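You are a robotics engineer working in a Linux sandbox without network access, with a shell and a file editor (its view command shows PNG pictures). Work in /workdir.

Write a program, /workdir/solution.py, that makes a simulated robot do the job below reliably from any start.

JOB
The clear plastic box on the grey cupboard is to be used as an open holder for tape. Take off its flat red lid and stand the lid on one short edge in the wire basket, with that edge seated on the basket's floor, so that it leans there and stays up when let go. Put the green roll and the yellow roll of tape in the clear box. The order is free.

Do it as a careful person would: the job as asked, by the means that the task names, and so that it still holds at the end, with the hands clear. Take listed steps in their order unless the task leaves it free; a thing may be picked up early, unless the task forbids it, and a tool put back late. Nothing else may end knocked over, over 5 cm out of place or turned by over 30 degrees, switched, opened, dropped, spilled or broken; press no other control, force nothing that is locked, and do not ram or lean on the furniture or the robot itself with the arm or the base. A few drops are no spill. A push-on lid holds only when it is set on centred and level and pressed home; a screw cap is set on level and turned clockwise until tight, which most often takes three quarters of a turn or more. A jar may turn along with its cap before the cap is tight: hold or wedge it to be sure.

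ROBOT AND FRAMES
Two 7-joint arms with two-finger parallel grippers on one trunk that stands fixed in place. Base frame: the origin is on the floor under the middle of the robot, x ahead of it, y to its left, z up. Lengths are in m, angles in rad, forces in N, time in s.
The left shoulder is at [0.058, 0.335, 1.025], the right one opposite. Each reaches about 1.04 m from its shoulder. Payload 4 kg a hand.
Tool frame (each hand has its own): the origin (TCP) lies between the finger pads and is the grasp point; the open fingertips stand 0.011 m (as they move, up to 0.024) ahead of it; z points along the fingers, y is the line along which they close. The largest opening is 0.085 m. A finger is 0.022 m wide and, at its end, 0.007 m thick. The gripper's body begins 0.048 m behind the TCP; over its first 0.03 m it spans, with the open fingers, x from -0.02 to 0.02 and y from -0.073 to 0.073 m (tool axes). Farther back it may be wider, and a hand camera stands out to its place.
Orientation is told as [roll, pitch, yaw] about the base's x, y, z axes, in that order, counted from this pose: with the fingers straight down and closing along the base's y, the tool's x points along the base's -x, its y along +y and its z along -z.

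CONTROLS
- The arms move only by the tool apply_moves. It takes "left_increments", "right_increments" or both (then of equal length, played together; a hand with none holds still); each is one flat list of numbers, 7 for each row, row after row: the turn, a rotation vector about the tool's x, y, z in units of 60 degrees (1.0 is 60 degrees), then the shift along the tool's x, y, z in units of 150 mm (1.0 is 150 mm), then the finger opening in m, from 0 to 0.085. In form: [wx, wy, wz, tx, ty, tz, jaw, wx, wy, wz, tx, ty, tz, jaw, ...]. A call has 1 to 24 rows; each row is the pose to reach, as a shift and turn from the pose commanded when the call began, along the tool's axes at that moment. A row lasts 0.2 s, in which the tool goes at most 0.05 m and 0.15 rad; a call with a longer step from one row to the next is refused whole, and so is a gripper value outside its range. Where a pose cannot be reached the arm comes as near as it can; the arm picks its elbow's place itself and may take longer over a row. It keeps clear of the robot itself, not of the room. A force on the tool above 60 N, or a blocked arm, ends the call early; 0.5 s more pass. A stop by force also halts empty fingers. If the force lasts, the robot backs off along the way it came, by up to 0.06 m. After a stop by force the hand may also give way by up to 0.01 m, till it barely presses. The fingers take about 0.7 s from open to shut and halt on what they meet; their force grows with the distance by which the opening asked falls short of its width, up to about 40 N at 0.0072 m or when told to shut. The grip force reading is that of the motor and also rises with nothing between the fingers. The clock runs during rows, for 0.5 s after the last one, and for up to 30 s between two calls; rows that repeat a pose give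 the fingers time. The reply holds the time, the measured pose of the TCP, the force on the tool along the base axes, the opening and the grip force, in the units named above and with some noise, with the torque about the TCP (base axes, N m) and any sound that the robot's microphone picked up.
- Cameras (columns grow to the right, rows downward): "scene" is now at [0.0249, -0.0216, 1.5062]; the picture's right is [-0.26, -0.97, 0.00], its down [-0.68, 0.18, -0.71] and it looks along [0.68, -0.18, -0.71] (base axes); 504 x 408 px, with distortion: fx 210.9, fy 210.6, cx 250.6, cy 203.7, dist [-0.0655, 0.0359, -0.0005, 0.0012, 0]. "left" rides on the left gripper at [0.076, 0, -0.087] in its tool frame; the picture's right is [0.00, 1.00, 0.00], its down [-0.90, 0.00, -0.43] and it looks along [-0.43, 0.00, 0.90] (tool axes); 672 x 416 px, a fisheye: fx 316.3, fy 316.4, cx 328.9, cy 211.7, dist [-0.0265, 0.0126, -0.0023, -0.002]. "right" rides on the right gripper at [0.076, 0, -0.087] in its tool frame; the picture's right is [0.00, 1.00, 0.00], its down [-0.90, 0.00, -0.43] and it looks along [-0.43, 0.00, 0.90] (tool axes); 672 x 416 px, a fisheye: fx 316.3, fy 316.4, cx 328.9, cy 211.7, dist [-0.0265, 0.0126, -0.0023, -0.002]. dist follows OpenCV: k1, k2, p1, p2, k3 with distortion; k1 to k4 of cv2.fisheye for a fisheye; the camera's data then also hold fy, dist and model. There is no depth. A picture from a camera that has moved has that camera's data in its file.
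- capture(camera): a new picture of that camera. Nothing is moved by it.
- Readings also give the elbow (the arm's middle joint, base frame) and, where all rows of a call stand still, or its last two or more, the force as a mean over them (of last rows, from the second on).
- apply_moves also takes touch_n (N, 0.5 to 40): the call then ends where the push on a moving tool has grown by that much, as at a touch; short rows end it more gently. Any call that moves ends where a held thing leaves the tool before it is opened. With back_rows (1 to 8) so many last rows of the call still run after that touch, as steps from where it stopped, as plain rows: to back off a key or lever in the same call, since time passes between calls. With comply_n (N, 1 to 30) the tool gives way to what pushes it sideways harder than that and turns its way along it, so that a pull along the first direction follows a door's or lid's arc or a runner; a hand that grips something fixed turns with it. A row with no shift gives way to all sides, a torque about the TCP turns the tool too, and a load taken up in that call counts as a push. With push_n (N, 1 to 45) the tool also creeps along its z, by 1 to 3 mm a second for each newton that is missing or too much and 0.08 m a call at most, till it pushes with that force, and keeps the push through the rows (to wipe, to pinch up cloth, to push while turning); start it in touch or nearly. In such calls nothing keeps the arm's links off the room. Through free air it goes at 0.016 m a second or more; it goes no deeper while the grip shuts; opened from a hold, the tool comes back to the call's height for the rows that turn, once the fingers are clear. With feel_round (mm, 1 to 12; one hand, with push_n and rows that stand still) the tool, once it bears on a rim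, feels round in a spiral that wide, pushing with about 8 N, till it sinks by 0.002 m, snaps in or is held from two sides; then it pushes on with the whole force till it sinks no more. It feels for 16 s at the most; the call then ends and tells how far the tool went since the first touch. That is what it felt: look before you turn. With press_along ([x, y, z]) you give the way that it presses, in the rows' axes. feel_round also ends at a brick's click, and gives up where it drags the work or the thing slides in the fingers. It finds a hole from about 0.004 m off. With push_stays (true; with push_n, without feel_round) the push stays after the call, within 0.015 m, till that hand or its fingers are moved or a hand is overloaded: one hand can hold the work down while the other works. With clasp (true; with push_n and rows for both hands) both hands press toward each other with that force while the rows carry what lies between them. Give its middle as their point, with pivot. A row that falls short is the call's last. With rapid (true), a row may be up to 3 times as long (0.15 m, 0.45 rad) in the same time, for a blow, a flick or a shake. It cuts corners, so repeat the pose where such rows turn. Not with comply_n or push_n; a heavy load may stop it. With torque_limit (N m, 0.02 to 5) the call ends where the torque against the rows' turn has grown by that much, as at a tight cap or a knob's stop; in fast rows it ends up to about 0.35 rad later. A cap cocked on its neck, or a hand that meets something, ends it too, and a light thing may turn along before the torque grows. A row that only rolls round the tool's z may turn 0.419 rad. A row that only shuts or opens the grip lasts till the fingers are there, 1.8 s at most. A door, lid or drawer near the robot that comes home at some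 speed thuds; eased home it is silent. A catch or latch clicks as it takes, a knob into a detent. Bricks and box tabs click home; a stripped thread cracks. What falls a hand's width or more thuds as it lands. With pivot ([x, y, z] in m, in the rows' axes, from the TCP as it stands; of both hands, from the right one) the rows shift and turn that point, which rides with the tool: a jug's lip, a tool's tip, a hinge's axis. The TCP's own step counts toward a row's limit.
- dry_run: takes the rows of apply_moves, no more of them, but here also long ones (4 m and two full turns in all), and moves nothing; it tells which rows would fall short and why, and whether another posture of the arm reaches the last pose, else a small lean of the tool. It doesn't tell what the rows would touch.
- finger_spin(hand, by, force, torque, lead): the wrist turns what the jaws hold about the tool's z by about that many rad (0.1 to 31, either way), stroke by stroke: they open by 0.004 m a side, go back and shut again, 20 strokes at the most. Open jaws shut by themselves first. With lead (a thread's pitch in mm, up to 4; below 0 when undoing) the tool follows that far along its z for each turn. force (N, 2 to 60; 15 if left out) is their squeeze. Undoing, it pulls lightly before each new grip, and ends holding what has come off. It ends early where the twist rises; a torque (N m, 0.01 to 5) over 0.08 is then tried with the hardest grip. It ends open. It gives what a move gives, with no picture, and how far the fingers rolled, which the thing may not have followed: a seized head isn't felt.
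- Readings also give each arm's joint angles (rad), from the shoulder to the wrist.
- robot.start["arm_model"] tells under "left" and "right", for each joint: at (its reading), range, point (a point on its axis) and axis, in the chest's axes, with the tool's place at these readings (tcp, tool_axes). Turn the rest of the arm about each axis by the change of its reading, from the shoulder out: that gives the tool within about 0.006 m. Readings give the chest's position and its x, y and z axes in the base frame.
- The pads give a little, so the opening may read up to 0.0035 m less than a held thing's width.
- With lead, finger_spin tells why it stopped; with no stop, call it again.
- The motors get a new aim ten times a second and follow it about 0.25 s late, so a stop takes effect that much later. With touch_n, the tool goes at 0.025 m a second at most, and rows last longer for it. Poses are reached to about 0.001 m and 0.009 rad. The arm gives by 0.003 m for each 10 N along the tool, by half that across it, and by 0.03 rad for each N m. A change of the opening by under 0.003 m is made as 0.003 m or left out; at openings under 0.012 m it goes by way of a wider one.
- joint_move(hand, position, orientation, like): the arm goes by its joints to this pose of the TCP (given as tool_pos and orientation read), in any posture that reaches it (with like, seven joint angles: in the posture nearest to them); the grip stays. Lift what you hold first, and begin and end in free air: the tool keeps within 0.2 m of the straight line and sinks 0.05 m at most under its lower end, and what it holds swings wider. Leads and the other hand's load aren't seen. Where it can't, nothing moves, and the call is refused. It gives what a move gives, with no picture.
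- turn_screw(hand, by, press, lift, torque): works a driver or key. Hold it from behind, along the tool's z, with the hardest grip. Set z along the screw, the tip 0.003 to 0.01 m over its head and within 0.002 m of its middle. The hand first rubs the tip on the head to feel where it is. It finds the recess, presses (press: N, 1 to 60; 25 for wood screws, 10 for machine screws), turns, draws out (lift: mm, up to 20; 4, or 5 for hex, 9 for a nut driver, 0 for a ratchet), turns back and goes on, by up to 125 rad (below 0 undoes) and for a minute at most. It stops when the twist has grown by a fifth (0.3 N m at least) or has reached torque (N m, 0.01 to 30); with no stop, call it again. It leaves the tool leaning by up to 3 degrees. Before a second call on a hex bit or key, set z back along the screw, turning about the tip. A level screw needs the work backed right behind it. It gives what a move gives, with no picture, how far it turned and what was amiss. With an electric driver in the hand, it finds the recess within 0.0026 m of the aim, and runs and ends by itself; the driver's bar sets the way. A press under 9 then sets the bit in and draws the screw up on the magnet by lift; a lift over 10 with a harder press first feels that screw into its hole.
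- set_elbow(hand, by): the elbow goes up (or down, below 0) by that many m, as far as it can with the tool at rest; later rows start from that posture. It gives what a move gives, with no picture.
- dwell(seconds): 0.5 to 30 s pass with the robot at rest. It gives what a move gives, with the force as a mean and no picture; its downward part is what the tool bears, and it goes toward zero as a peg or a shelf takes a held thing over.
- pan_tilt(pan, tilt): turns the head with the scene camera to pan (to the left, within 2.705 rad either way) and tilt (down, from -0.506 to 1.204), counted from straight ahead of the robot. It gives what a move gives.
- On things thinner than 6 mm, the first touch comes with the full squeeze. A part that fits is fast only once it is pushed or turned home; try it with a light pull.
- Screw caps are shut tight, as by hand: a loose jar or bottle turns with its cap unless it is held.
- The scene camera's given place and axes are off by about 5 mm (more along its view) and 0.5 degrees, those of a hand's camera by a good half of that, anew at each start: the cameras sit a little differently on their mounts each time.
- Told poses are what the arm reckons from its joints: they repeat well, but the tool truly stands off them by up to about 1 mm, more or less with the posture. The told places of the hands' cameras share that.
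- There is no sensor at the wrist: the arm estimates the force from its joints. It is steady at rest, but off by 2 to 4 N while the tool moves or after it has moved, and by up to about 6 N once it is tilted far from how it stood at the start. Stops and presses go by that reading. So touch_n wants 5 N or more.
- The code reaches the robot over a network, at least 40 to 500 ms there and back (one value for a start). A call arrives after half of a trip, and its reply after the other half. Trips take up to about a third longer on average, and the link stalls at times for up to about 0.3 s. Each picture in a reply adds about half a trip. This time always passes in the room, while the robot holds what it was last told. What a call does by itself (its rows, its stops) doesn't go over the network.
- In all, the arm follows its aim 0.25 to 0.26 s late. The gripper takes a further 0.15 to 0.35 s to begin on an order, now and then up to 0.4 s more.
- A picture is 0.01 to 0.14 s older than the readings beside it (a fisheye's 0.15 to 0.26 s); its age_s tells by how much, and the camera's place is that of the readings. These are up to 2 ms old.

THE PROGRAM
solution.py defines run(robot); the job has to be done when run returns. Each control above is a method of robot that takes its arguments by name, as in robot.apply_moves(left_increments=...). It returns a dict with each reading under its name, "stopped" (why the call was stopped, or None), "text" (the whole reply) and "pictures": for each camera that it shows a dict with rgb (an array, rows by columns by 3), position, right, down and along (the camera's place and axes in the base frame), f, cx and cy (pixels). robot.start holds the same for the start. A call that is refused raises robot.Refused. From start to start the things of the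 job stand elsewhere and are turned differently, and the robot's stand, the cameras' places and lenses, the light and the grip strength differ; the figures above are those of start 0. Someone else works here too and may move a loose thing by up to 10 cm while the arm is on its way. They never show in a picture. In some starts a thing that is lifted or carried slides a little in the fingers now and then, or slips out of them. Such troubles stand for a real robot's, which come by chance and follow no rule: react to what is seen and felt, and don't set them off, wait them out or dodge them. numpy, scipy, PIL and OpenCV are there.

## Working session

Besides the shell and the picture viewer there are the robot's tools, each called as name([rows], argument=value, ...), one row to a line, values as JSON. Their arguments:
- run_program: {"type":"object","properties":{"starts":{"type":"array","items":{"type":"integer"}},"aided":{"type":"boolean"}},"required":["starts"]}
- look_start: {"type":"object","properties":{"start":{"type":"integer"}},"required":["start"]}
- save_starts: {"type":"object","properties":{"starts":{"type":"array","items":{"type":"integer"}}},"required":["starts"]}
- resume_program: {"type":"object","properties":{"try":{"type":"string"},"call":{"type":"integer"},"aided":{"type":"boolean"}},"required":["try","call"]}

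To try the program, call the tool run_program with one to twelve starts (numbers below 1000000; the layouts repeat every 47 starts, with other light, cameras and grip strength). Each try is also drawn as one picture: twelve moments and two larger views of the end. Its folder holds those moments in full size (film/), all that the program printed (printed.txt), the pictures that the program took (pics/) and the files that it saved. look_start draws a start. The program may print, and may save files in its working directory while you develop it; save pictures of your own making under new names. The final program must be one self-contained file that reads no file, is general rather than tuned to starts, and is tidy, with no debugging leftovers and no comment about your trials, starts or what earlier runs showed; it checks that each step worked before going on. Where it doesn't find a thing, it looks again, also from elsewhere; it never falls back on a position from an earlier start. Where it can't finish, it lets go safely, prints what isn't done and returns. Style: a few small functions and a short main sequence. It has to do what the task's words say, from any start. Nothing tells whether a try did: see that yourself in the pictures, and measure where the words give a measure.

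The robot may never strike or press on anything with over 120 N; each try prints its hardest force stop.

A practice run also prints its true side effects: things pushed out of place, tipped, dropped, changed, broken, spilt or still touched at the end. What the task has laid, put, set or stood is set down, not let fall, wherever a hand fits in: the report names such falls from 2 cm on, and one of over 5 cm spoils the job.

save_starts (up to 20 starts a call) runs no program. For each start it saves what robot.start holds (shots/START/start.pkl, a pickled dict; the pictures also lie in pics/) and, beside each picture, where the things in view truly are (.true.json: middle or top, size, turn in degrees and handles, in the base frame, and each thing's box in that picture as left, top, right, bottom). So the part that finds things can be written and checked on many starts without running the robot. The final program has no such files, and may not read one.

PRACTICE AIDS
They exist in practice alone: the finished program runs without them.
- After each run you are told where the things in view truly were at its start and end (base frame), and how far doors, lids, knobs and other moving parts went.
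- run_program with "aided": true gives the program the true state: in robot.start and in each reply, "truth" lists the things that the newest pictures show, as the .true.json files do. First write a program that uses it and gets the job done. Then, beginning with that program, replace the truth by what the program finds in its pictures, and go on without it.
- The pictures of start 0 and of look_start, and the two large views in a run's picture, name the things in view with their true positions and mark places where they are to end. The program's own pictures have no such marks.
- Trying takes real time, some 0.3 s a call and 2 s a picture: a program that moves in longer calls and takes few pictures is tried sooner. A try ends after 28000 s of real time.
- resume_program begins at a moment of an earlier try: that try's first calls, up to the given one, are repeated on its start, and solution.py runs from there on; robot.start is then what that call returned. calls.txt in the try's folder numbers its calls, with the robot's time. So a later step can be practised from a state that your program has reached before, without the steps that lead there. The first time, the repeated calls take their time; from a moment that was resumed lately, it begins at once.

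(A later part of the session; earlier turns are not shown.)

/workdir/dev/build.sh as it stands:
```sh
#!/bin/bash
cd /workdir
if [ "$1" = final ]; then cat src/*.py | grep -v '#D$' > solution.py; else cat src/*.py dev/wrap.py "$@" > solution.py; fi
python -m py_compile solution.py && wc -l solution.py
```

run_program(starts=[86,133,48,63,49,58,107,72,76,64,176,91])

```text
start 86: the program ran to its end; ended at 614 s after 256 calls; force stops 0; side effects: none; picture: runs/063_start86/film.png
truly, at the start (base frame, m): store box middle [0.598, -0.575, 0.83], turned 4.0 degrees; lid middle [0.598, -0.575, 0.859], turned 4.0 degrees; wire basket middle [0.73, -0.716, 0.83], turned 12.0 degrees; insulating tape middle [0.612, -0.417, 0.809], turned -11.0 degrees; insulating tape middle [0.349, -0.678, 0.809], turned 2.0 degrees
truly, at the end (base frame, m): store box middle [0.599, -0.557, 0.83], turned 25.0 degrees; lid middle [0.761, -0.72, 0.901], turned -83.0 degrees; wire basket middle [0.732, -0.717, 0.83], turned 11.0 degrees; insulating tape middle [0.632, -0.539, 0.813], turned 16.0 degrees; insulating tape middle [0.565, -0.573, 0.813], turned -55.0 degrees; buffed ring middle [0.701, -0.44, 0.801], turned 114.0 degrees; buffed ring middle [0.735, -0.449, 0.801], turned 14.0 degrees; buffed ring middle [0.768, -0.434, 0.801], turned -86.0 degrees; cleaner timer dial middle [0.901, -0.459, 0.862], turned to 0.0 degrees (shut 0.0, open 150.0); cleaner lid middle [0.947, -0.548, 0.926], turned to -0.0 degrees (shut 0.0, open 105.0); ultrasonic cleaner middle [0.947, -0.539, 0.861], turned -176.0 degrees
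truly, parts that move: cleaner timer dial turns from 0 (shut) to 150 (open) degrees: 0 at the start, 0 to 0 on the way, 0 at the end; cleaner lid turns from 0 (shut) to 105 (open) degrees: -0 at the start, -0 to -0 on the way, -0 at the end; cleaner start key slides from 0 (shut) to 2 (open) mm: -0 at the start, -0 to -0 on the way, -0 at the end; right low cupboard door turns from 0 (shut) to 108 (open) degrees: 0 at the start, 0 to 0 on the way, 0 at the end
The job is done.

start 133: the program ran to its end; ended at 544 s after 263 calls; force stops 0; side effects: none; picture: runs/063_start133/film.png
truly, at the start (base frame, m): store box middle [0.598, -0.575, 0.83], turned 4.0 degrees; lid middle [0.598, -0.575, 0.859], turned 4.0 degrees; wire basket middle [0.73, -0.716, 0.83], turned 12.0 degrees; insulating tape middle [0.612, -0.417, 0.809], turned -11.0 degrees; insulating tape middle [0.349, -0.678, 0.809], turned 2.0 degrees; buffed ring middle [0.701, -0.44, 0.801], turned 114.0 degrees
truly, at the end (base frame, m): store box middle [0.6, -0.556, 0.83], turned 24.0 degrees; lid middle [0.76, -0.72, 0.9], turned -88.0 degrees; wire basket middle [0.731, -0.717, 0.83], turned 12.0 degrees; insulating tape middle [0.635, -0.539, 0.813], turned 21.0 degrees; insulating tape middle [0.567, -0.571, 0.813], turned -152.0 degrees; buffed ring middle [0.701, -0.44, 0.801], turned 114.0 degrees; buffed ring middle [0.735, -0.449, 0.801], turned 14.0 degrees; buffed ring middle [0.768, -0.434, 0.801], turned -86.0 degrees; cleaner timer dial middle [0.901, -0.459, 0.862], turned to 0.0 degrees (shut 0.0, open 150.0); cleaner lid middle [0.947, -0.547, 0.926], turned to -0.0 degrees (shut 0.0, open 105.0); ultrasonic cleaner middle [0.947, -0.539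, 0.861], turned -176.0 degrees
truly, parts that move: cleaner timer dial turns from 0 (shut) to 150 (open) degrees: 0 at the start, 0 to 0 on the way, 0 at the end; cleaner lid turns from 0 (shut) to 105 (open) degrees: -0 at the start, -0 to -0 on the way, -0 at the end; right low cupboard door turns from 0 (shut) to 108 (open) degrees: 0 at the start, 0 to 0 on the way, 0 at the end; cleaner start key slides from 0 (shut) to 2 (open) mm: -0 at the start, -0 to -0 on the way, -0 at the end
The job is done.

start 48: the program ran to its end; ended at 517 s after 276 calls; force stops 0; side effects: none; picture: runs/063_start48/film.png
truly, at the start (base frame, m): store box middle [0.623, 0.523, 0.83], turned 90.0 degrees; lid middle [0.623, 0.523, 0.859], turned 90.0 degrees; wire basket middle [0.757, 0.665, 0.83], turned -176.0 degrees; insulating tape middle [0.438, 0.591, 0.809], turned -157.0 degrees; insulating tape middle [0.583, 0.378, 0.809], turned -53.0 degrees
truly, at the end (base frame, m): store box middle [0.612, 0.51, 0.83], turned 71.0 degrees; lid middle [0.785, 0.677, 0.9], turned 102.0 degrees; wire basket middle [0.757, 0.666, 0.83], turned -176.0 degrees; insulating tape middle [0.626, 0.546, 0.813], turned -136.0 degrees; insulating tape middle [0.602, 0.474, 0.813], turned -161.0 degrees; buffed ring middle [0.496, 0.635, 0.801], turned -160.0 degrees; buffed ring middle [0.507, 0.668, 0.801], turned 100.0 degrees; buffed ring middle [0.495, 0.703, 0.801], turned 0.0 degrees; cleaner timer dial middle [0.53, 0.833, 0.862], turned to 0.0 degrees (shut 0.0, open 150.0); cleaner lid middle [0.621, 0.873, 0.926], turned to -0.0 degrees (shut 0.0, open 105.0); cleaner start key middle [0.54, 0.905, 0.856], slid to -0.0 (shut 0.0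, open 0.002); ultrasonic cleaner middle [0.613, 0.873, 0.861], turned -90.0 degrees
truly, parts that move: cleaner timer dial turns from 0 (shut) to 150 (open) degrees: 0 at the start, 0 to 0 on the way, 0 at the end; cleaner lid turns from 0 (shut) to 105 (open) degrees: -0 at the start, -0 to -0 on the way, -0 at the end; right low cupboard door turns from 0 (shut) to 108 (open) degrees: 0 at the start, 0 to 0 on the way, 0 at the end; cleaner start key slides from 0 (shut) to 2 (open) mm: -0 at the start, -0 to -0 on the way, -0 at the end
The job is done.

start 63: the program ran to its end; ended at 537 s after 277 calls; force stops 0; side effects: none; picture: runs/063_start63/film.png
truly, at the start (base frame, m): store box middle [0.66, 0.537, 0.83], turned 86.0 degrees; lid middle [0.66, 0.537, 0.859], turned 86.0 degrees; wire basket middle [0.809, 0.659, 0.83], turned -133.0 degrees; insulating tape middle [0.53, 0.448, 0.809], turned 26.0 degrees; insulating tape middle [0.557, 0.236, 0.809], turned -17.0 degrees; buffed ring middle [0.541, 0.658, 0.801], turned -164.0 degrees; buffed ring middle [0.555, 0.69, 0.801], turned 96.0 degrees
truly, at the end (base frame, m): store box middle [0.66, 0.538, 0.83], turned 63.0 degrees; lid middle [0.78, 0.644, 0.9], turned 130.0 degrees; wire basket middle [0.807, 0.659, 0.83], turned -134.0 degrees; insulating tape middle [0.675, 0.571, 0.813], turned 59.0 degrees; insulating tape middle [0.646, 0.507, 0.813], turned -71.0 degrees; buffed ring middle [0.541, 0.658, 0.801], turned -164.0 degrees; buffed ring middle [0.555, 0.69, 0.801], turned 96.0 degrees; buffed ring middle [0.545, 0.726, 0.801], turned -4.0 degrees; cleaner timer dial middle [0.59, 0.853, 0.862], turned to 0.0 degrees (shut 0.0, open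 150.0); cleaner lid middle [0.684, 0.886, 0.926], turned to -0.0 degrees (shut 0.0, open 105.0); ultrasonic cleaner middle [0.676, 0.886, 0.861], turned -94.0 degrees
truly, parts that move: cleaner timer dial turns from 0 (shut) to 150 (open) degrees: 0 at the start, 0 to 0 on the way, 0 at the end; cleaner lid turns from 0 (shut) to 105 (open) degrees: -0 at the start, -0 to -0 on the way, -0 at the end; cleaner start key slides from 0 (shut) to 2 (open) mm: -0 at the start, -0 to -0 on the way, -0 at the end; right low cupboard door turns from 0 (shut) to 108 (open) degrees: 0 at the start, 0 to 0 on the way, 0 at the end; top drawer slides from 0 (shut) to 315 (open) mm: 0 at the start, 0 to 0 on the way, 0 at the end
The job is done.

start 49: the program ran to its end; ended at 359 s after 188 calls; force stops 0; side effects: none; picture: runs/063_start49/film.png
truly, at the start (base frame, m): store box middle [0.777, -0.028, 0.83], turned 41.0 degrees; lid middle [0.777, -0.028, 0.859], turned 41.0 degrees; wire basket middle [0.961, 0.015, 0.83], turned 94.0 degrees; insulating tape middle [0.62, 0.018, 0.809], turned -17.0 degrees; insulating tape middle [0.538, -0.137, 0.809], turned -170.0 degrees
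truly, at the end (base frame, m): store box middle [0.776, -0.028, 0.83], turned 41.0 degrees; lid middle [0.954, -0.017, 0.901], turned 3.0 degrees; wire basket middle [0.961, 0.014, 0.83], turned 94.0 degrees; insulating tape middle [0.802, -0.002, 0.813], turned -63.0 degrees; insulating tape middle [0.748, -0.055, 0.813], turned 172.0 degrees; buffed ring middle [0.778, 0.142, 0.801], turned 151.0 degrees; buffed ring middle [0.811, 0.155, 0.801], turned 51.0 degrees; buffed ring middle [0.829, 0.187, 0.801], turned -49.0 degrees; cleaner timer dial middle [0.95, 0.246, 0.862], turned to 0.0 degrees (shut 0.0, open 150.0); cleaner lid middle [1.04, 0.203, 0.926], turned to -0.0 degrees (shut 0.0, open 105.0); ultrasonic cleaner middle [1.034, 0.21, 0.861], turned -139.0 degrees; cleaner start key middle [1.011, 0.285, 0.856], slid to -0.0 (shut 0.0, open 0.002)
truly, parts that move: cleaner lid turns from 0 (shut) to 105 (open) degrees: -0 at the start, -0 to -0 on the way, -0 at the end; cleaner timer dial turns from 0 (shut) to 150 (open) degrees: 0 at the start, 0 to 0 on the way, 0 at the end; right low cupboard door turns from 0 (shut) to 108 (open) degrees: 0 at the start, 0 to 0 on the way, 0 at the end; cleaner start key slides from 0 (shut) to 2 (open) mm: -0 at the start, -0 to -0 on the way, -0 at the end; top drawer slides from 0 (shut) to 315 (open) mm: 0 at the start, 0 to 0 on the way, 0 at the end
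The job is done.

start 58: the program ran to its end; ended at 568 s after 252 calls; force stops 0; side effects: none; picture: runs/063_start58/film.png
truly, at the start (base frame, m): store box middle [0.806, -0.094, 0.83], turned 42.0 degrees; lid middle [0.806, -0.094, 0.859], turned 42.0 degrees; wire basket middle [0.896, 0.031, 0.83], turned -138.0 degrees; insulating tape middle [0.772, 0.129, 0.809], turned -172.0 degrees; insulating tape middle [0.678, -0.194, 0.809], turned -137.0 degrees
truly, at the end (base frame, m): store box middle [0.805, -0.095, 0.83], turned 42.0 degrees; lid middle [0.867, 0.023, 0.901], turned -54.0 degrees; wire basket middle [0.895, 0.034, 0.83], turned -138.0 degrees; insulating tape middle [0.834, -0.071, 0.813], turned 137.0 degrees; insulating tape middle [0.777, -0.121, 0.813], turned 105.0 degrees; buffed ring middle [0.804, 0.076, 0.801], turned 152.0 degrees; buffed ring middle [0.837, 0.09, 0.801], turned 52.0 degrees; buffed ring middle [0.854, 0.122, 0.801], turned -48.0 degrees; cleaner timer dial middle [0.974, 0.183, 0.862], turned to 0.0 degrees (shut 0.0, open 150.0); cleaner lid middle [1.065, 0.142, 0.926], turned to -0.0 degrees (shut 0.0, open 105.0); cleaner start key middle [1.034, 0.224, 0.856], slid to -0.0 (shut 0.0, open 0.002); ultrasonic cleaner middle [1.059, 0.149, 0.861], turned -138.0 degrees
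truly, parts that move: cleaner lid turns from 0 (shut) to 105 (open) degrees: -0 at the start, -0 to -0 on the way, -0 at the end; cleaner timer dial turns from 0 (shut) to 150 (open) degrees: 0 at the start, 0 to 0 on the way, 0 at the end; cleaner start key slides from 0 (shut) to 2 (open) mm: -0 at the start, -0 to -0 on the way, -0 at the end; right low cupboard door turns from 0 (shut) to 108 (open) degrees: 0 at the start, 0 to 0 on the way, 0 at the end
Trouble: the fingers missed the yellow roll
The job is done.

start 107: the program ran to its end; ended at 442 s after 223 calls; force stops 0; side effects: none; picture: runs/063_start107/film.png
truly, at the start (base frame, m): store box middle [0.78, -0.094, 0.83], turned 43.0 degrees; lid middle [0.78, -0.094, 0.859], turned 43.0 degrees; wire basket middle [0.876, 0.01, 0.83], turned 136.0 degrees; insulating tape middle [0.615, -0.105, 0.809], turned -49.0 degrees; insulating tape middle [0.544, -0.203, 0.809], turned 36.0 degrees
truly, at the end (base frame, m): store box middle [0.781, -0.094, 0.83], turned 43.0 degrees; lid middle [0.848, 0.023, 0.901], turned -131.0 degrees; wire basket middle [0.876, 0.01, 0.83], turned 136.0 degrees; insulating tape middle [0.807, -0.071, 0.813], turned -75.0 degrees; insulating tape middle [0.754, -0.117, 0.813], turned 175.0 degrees; buffed ring middle [0.775, 0.076, 0.801], turned 153.0 degrees; buffed ring middle [0.807, 0.09, 0.801], turned 53.0 degrees; buffed ring middle [0.824, 0.123, 0.801], turned -47.0 degrees; cleaner timer dial middle [0.942, 0.186, 0.862], turned to 0.0 degrees (shut 0.0, open 150.0); cleaner lid middle [1.034, 0.147, 0.926], turned to -0.0 degrees (shut 0.0, open 105.0); cleaner start key middle [1.002, 0.228, 0.856], slid to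 -0.0 (shut 0.0, open 0.002); ultrasonic cleaner middle [1.028, 0.153, 0.861], turned -137.0 degrees
truly, parts that move: cleaner timer dial turns from 0 (shut) to 150 (open) degrees: 0 at the start, 0 to 0 on the way, 0 at the end; cleaner lid turns from 0 (shut) to 105 (open) degrees: -0 at the start, -0 to -0 on the way, -0 at the end; cleaner start key slides from 0 (shut) to 2 (open) mm: -0 at the start, -0 to -0 on the way, -0 at the end; right low cupboard door turns from 0 (shut) to 108 (open) degrees: 0 at the start, 0 to 0 on the way, 0 at the end; top drawer slides from 0 (shut) to 315 (open) mm: 0 at the start, 0 to 0 on the way, 0 at the end
The job is done.

start 72: the program ran to its end; ended at 536 s after 253 calls; force stops 0; side effects: none; picture: runs/063_start72/film.png
truly, at the start (base frame, m): store box middle [0.815, -0.125, 0.83], turned 39.0 degrees; lid middle [0.815, -0.125, 0.859], turned 39.0 degrees; wire basket middle [0.96, -0.008, 0.83], turned -55.0 degrees; insulating tape middle [0.747, 0.02, 0.809], turned -134.0 degrees; insulating tape middle [0.597, -0.25, 0.809], turned -133.0 degrees
truly, at the end (base frame, m): store box middle [0.816, -0.124, 0.83], turned 38.0 degrees; lid middle [0.934, 0.011, 0.901], turned -142.0 degrees; wire basket middle [0.959, -0.008, 0.83], turned -55.0 degrees; insulating tape middle [0.846, -0.099, 0.813], turned -178.0 degrees; insulating tape middle [0.789, -0.146, 0.813], turned 80.0 degrees; buffed ring middle [0.823, 0.045, 0.801], turned 149.0 degrees; buffed ring middle [0.857, 0.057, 0.801], turned 49.0 degrees; buffed ring middle [0.876, 0.088, 0.801], turned -51.0 degrees; cleaner timer dial middle [0.999, 0.142, 0.862], turned to 0.0 degrees (shut 0.0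, open 150.0); cleaner lid middle [1.088, 0.095, 0.926], turned to -0.0 degrees (shut 0.0, open 105.0); ultrasonic cleaner middle [1.082, 0.102, 0.861], turned -141.0 degrees; cleaner start key middle [1.062, 0.179, 0.856], slid to -0.0 (shut 0.0, open 0.002)
truly, parts that move: cleaner lid turns from 0 (shut) to 105 (open) degrees: -0 at the start, -0 to -0 on the way, -0 at the end; cleaner timer dial turns from 0 (shut) to 150 (open) degrees: 0 at the start, 0 to 0 on the way, 0 at the end; cleaner start key slides from 0 (shut) to 2 (open) mm: -0 at the start, -0 to -0 on the way, -0 at the end; top drawer slides from 0 (shut) to 315 (open) mm: 0 at the start, 0 to 0 on the way, 0 at the end; right low cupboard door turns from 0 (shut) to 108 (open) degrees: 0 at the start, 0 to 0 on the way, 0 at the end
Trouble: the fingers missed the green roll
The job is done.

start 76: the program ran to its end; ended at 455 s after 225 calls; force stops 0; side effects: none; picture: runs/063_start76/film.png
truly, at the start (base frame, m): store box middle [0.796, -0.129, 0.83], turned 40.0 degrees; lid middle [0.796, -0.129, 0.859], turned 40.0 degrees; wire basket middle [0.916, -0.202, 0.83], turned 107.0 degrees; insulating tape middle [0.703, -0.073, 0.809], turned -136.0 degrees; insulating tape middle [0.723, -0.263, 0.809], turned 94.0 degrees
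truly, at the end (base frame, m): store box middle [0.796, -0.128, 0.83], turned 40.0 degrees; lid middle [0.9, -0.18, 0.9], turned -138.0 degrees; wire basket middle [0.916, -0.202, 0.83], turned 107.0 degrees; insulating tape middle [0.822, -0.103, 0.813], turned -67.0 degrees; insulating tape middle [0.767, -0.15, 0.813], turned -116.0 degrees; buffed ring middle [0.8, 0.041, 0.801], turned 150.0 degrees; buffed ring middle [0.833, 0.054, 0.801], turned 50.0 degrees; buffed ring middle [0.852, 0.085, 0.801], turned -50.0 degrees; cleaner timer dial middle [0.974, 0.142, 0.862], turned to 0.0 degrees (shut 0.0, open 150.0); cleaner lid middle [1.063, 0.097, 0.926], turned to -0.0 degrees (shut 0.0, open 105.0); cleaner start key middle [1.036, 0.18, 0.856], slid to -0.0 (shut 0.0, open 0.002); ultrasonic cleaner middle [1.058, 0.104, 0.861], turned -140.0 degrees
truly, parts that move: cleaner lid turns from 0 (shut) to 105 (open) degrees: -0 at the start, -0 to -0 on the way, -0 at the end; cleaner timer dial turns from 0 (shut) to 150 (open) degrees: 0 at the start, 0 to 0 on the way, 0 at the end; cleaner start key slides from 0 (shut) to 2 (open) mm: -0 at the start, -0 to -0 on the way, -0 at the end; top drawer slides from 0 (shut) to 315 (open) mm: 0 at the start, 0 to 0 on the way, 0 at the end; right low cupboard door turns from 0 (shut) to 108 (open) degrees: 0 at the start, 0 to 0 on the way, 0 at the end
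The job is done.

start 64: the program ran to its end; ended at 436 s after 228 calls; force stops 0; side effects: none; picture: runs/063_start64/film.png
truly, at the start (base frame, m): store box middle [0.752, -0.121, 0.83], turned 39.0 degrees; lid middle [0.752, -0.121, 0.859], turned 39.0 degrees; wire basket middle [0.98, -0.152, 0.83], turned -149.0 degrees; insulating tape middle [0.879, 0.001, 0.809], turned 139.0 degrees; insulating tape middle [0.599, -0.156, 0.809], turned -177.0 degrees; buffed ring middle [0.759, 0.049, 0.801], turned 149.0 degrees
truly, at the end (base frame, m): store box middle [0.751, -0.123, 0.83], turned 40.0 degrees; lid middle [0.951, -0.16, 0.901], turned -61.0 degrees; wire basket middle [0.98, -0.153, 0.83], turned -148.0 degrees; insulating tape middle [0.779, -0.103, 0.813], turned 89.0 degrees; insulating tape middle [0.721, -0.147, 0.813], turned 69.0 degrees; buffed ring middle [0.759, 0.049, 0.801], turned 149.0 degrees; buffed ring middle [0.792, 0.061, 0.801], turned 49.0 degrees; buffed ring middle [0.811, 0.092, 0.801], turned -51.0 degrees; cleaner timer dial middle [0.934, 0.147, 0.862], turned to 0.0 degrees (shut 0.0, open 150.0); cleaner lid middle [1.023, 0.1, 0.926], turned to -0.0 degrees (shut 0.0, open 105.0); cleaner start key middle [0.997, 0.184, 0.856], slid to -0.0 (shut 0.0, open 0.002); ultrasonic cleaner middle [1.018, 0.107, 0.861], turned -141.0 degrees
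truly, parts that move: cleaner timer dial turns from 0 (shut) to 150 (open) degrees: 0 at the start, 0 to 0 on the way, 0 at the end; cleaner lid turns from 0 (shut) to 105 (open) degrees: -0 at the start, -0 to -0 on the way, -0 at the end; cleaner start key slides from 0 (shut) to 2 (open) mm: -0 at the start, -0 to -0 on the way, -0 at the end; right low cupboard door turns from 0 (shut) to 108 (open) degrees: 0 at the start, 0 to 0 on the way, 0 at the end; top drawer slides from 0 (shut) to 315 (open) mm: 0 at the start, 0 to 0 on the way, 0 at the end; second drawer slides from 0 (shut) to 315 (open) mm: 0 at the start, 0 to 0 on the way, 0 at the end
Trouble: the fingers missed the yellow roll
The job is done.

start 176: the program ran to its end; ended at 426 s after 223 calls; force stops 0; side effects: none; picture: runs/063_start176/film.png
truly, at the start (base frame, m): store box middle [0.827, -0.026, 0.83], turned 45.0 degrees; lid middle [0.827, -0.026, 0.859], turned 45.0 degrees; wire basket middle [0.971, 0.085, 0.83], turned -54.0 degrees; insulating tape middle [0.696, 0.063, 0.809], turned -120.0 degrees; insulating tape middle [0.585, -0.176, 0.809], turned -22.0 degrees
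truly, at the end (base frame, m): store box middle [0.8, -0.049, 0.83], turned 45.0 degrees; lid middle [0.947, 0.1, 0.9], turned -134.0 degrees; wire basket middle [0.971, 0.083, 0.83], turned -55.0 degrees; insulating tape middle [0.827, -0.022, 0.813], turned -172.0 degrees; insulating tape middle [0.776, -0.075, 0.813], turned -98.0 degrees; buffed ring middle [0.815, 0.143, 0.801], turned 155.0 degrees; buffed ring middle [0.847, 0.159, 0.801], turned 55.0 degrees; buffed ring middle [0.862, 0.192, 0.801], turned -45.0 degrees; cleaner timer dial middle [0.979, 0.26, 0.862], turned to 0.0 degrees (shut 0.0, open 150.0); cleaner lid middle [1.072, 0.224, 0.926], turned to -0.0 degrees (shut 0.0, open 105.0); ultrasonic cleaner middle [1.066, 0.23, 0.861], turned -135.0 degrees; cleaner start key middle [1.037, 0.303, 0.856], slid to -0.0 (shut 0.0, open 0.002)
truly, parts that move: cleaner lid turns from 0 (shut) to 105 (open) degrees: -0 at the start, -0 to -0 on the way, -0 at the end; cleaner timer dial turns from 0 (shut) to 150 (open) degrees: 0 at the start, 0 to 0 on the way, 0 at the end; cleaner start key slides from 0 (shut) to 2 (open) mm: -0 at the start, -0 to -0 on the way, -0 at the end; right low cupboard door turns from 0 (shut) to 108 (open) degrees: 0 at the start, 0 to 0 on the way, 0 at the end; top drawer slides from 0 (shut) to 315 (open) mm: 0 at the start, 0 to 0 on the way, 0 at the end
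Trouble: the fingers missed the yellow roll
The job is done.

start 91: the program ran to its end; ended at 464 s after 243 calls; force stops 0; side effects: none; picture: runs/063_start91/film.png
truly, at the start (base frame, m): store box middle [0.823, -0.049, 0.83], turned 41.0 degrees; lid middle [0.823, -0.049, 0.859], turned 41.0 degrees; wire basket middle [0.966, -0.102, 0.83], turned 32.0 degrees; insulating tape middle [0.694, 0.006, 0.809], turned -90.0 degrees; insulating tape middle [0.707, -0.124, 0.809], turned -111.0 degrees
truly, at the end (base frame, m): store box middle [0.8, -0.068, 0.83], turned 40.0 degrees; lid middle [0.937, -0.109, 0.9], turned 109.0 degrees; wire basket middle [0.965, -0.102, 0.83], turned 33.0 degrees; insulating tape middle [0.826, -0.045, 0.813], turned -75.0 degrees; insulating tape middle [0.772, -0.089, 0.813], turned -79.0 degrees; buffed ring middle [0.825, 0.12, 0.801], turned 151.0 degrees; buffed ring middle [0.858, 0.133, 0.801], turned 51.0 degrees; buffed ring middle [0.876, 0.166, 0.801], turned -49.0 degrees; cleaner timer dial middle [0.997, 0.224, 0.862], turned to 0.0 degrees (shut 0.0, open 150.0); cleaner lid middle [1.087, 0.181, 0.926], turned to -0.0 degrees (shut 0.0, open 105.0); ultrasonic cleaner middle [1.082, 0.187, 0.861], turned -139.0 degrees; cleaner start key middle [1.058, 0.263, 0.856], slid to -0.0 (shut 0.0, open 0.002)
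truly, parts that move: cleaner lid turns from 0 (shut) to 105 (open) degrees: -0 at the start, -0 to -0 on the way, -0 at the end; cleaner timer dial turns from 0 (shut) to 150 (open) degrees: 0 at the start, 0 to 0 on the way, 0 at the end; cleaner start key slides from 0 (shut) to 2 (open) mm: -0 at the start, -0 to -0 on the way, -0 at the end; right low cupboard door turns from 0 (shut) to 108 (open) degrees: 0 at the start, 0 to 0 on the way, 0 at the end; top drawer slides from 0 (shut) to 315 (open) mm: 0 at the start, 0 to 0 on the way, 0 at the end
The job is done.
```

```bash
cd /workdir && python dev/sum.py 063 | sed -E 's/ g[0-9]+\/[0-9]+//g; s/ s\[[^]]*\]//g'; grep -c UNLIKE runs/063*/trace.txt | grep -v ':0'; grep -h "out of reach" runs/063*/trace.txt | awk '{print $3}' | sort | uniq -c
```

```text
063_start48 y/l b0 shove box left touch6.9 PEEL(0,T,0N,0.017) elbow147 o[39,-11,18,-121,8,-10] g/l b2 y/l elbow51 b7
063_start49 touch7.0 PEEL(0,T,0N,0.017) elbow34 o[39,-14,20,-120,8,-11] g/r b3 y/l b3
063_start58 y/r b0 touch8.0 PEEL(0,T,-1N,0.017) elbow94 o[37,-16,18,-122,8,-11] g/r b2 y/r !!the fingers missed the yellow roll y/r b4
063_start63 shove box left g/l b0 touch6.3 PEEL(0,T,-1N,0.017) o[36,-13,17,-122,7,-10] g/l b1 y/l b4
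063_start64 y/l !!the fingers missed the yellow roll touch7.7 PEEL(0,T,-13N,0.017) PEEL(-0.001,T,-2N,0.017) elbow38 o[37,-13,18,-121,7,-11] g/r b4 y/r b5
063_start72 y/r b0 touch6.4 PEEL(0,T,-1N,0.017) o[39,-16,18,-121,8,-11] g/r !!the fingers missed the green roll g/r b3 y/r b2
063_start76 y/r b0 touch8.5 PEEL(0,T,-2N,0.017) o[39,-13,17,-124,10,-8] g/r b4 y/r b4
063_start86 shove box right y/r b0 touch6.5 STOP@100:open_box>take_off_lid>peel_off:the arm was blocked; the com PEEL(0,F,-1N,0.017) strength112 PEEL(0,T,1N,0.017) elbow319 o[38,-13,18,-122,8,-10] g/r b2 y/r b5
063_start91 y/r b0 touch7.5 PEEL(0,T,-1N,0.017) o[37,-14,18,-121,9,-10] g/r b3 y/r b2
063_start107 g/r b0 touch5.9 PEEL(0,T,-2N,0.017) o[39,-16,19,-121,8,-12] g/r b2 y/r b3
063_start133 shove box right y/r b0 touch6.1 STOP@99:open_box>take_off_lid>peel_off:the arm was blocked; the com PEEL(0,F,0N,0.017) strength113 PEEL(0,T,1N,0.017) elbow318 o[39,-11,19,-121,8,-8] g/r b1 y/r b2
063_start176 touch6.9 PEEL(0,T,1N,0.017) o[38,-16,18,-121,9,-10] g/r b1 y/r !!the fingers missed the yellow roll y/r b3
      2 next_step>open_box>place_lid>hand_over>carry>raise_elbow
      4 next_step>open_box>place_lid>sight_basket>carry>raise_elbow
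      1 next_step>store_roll>move_roll>carry>raise_elbow
```

```bash
cd /workdir && for s in 58 64 72 176; do grep -E "SCENE|TROUBLE" runs/063_start$s/trace.txt | grep -B1 -A1 TROUBLE | grep -oE "(green|yellow)\[[^]]*\]|TROUBLE.*" | tr '\n' ' '; echo; done; cp -r src dev/src_063; dev/build.sh final; awk 'length>120' solution.py; grep -n -E "note\(|#D|traceback|open\(|pickle|truth" solution.py; python -m pyflakes solution.py 2>&1 | head; cp solution.py dev/final_064.py
```

```text
yellow[-168, -142, 0] green[42, -1, 0] TROUBLE the fingers missed the yellow roll  yellow[-185, -73, 0] green[42, -1, 0] 
green[177, 15, 0] yellow[-142, 69, 0] TROUBLE the fingers missed the yellow roll  green[178, 15, 0] yellow[-148, 157, 0] 
green[37, 154, 0] yellow[-245, 181, 0] TROUBLE the fingers missed the green roll  green[61, 105, 0] yellow[-245, 182, 0] 
yellow[-277, 65, 0] green[2, -3, 0] TROUBLE the fingers missed the yellow roll  yellow[-298, -14, 0] green[3, -3, 0] 
1515 solution.py
1025:def plans_to_open(scene):
1138:    tipped, grip = cheapest(plans_to_open(scene), "the box is out of reach")
python3.13: No module named pyflakes
```

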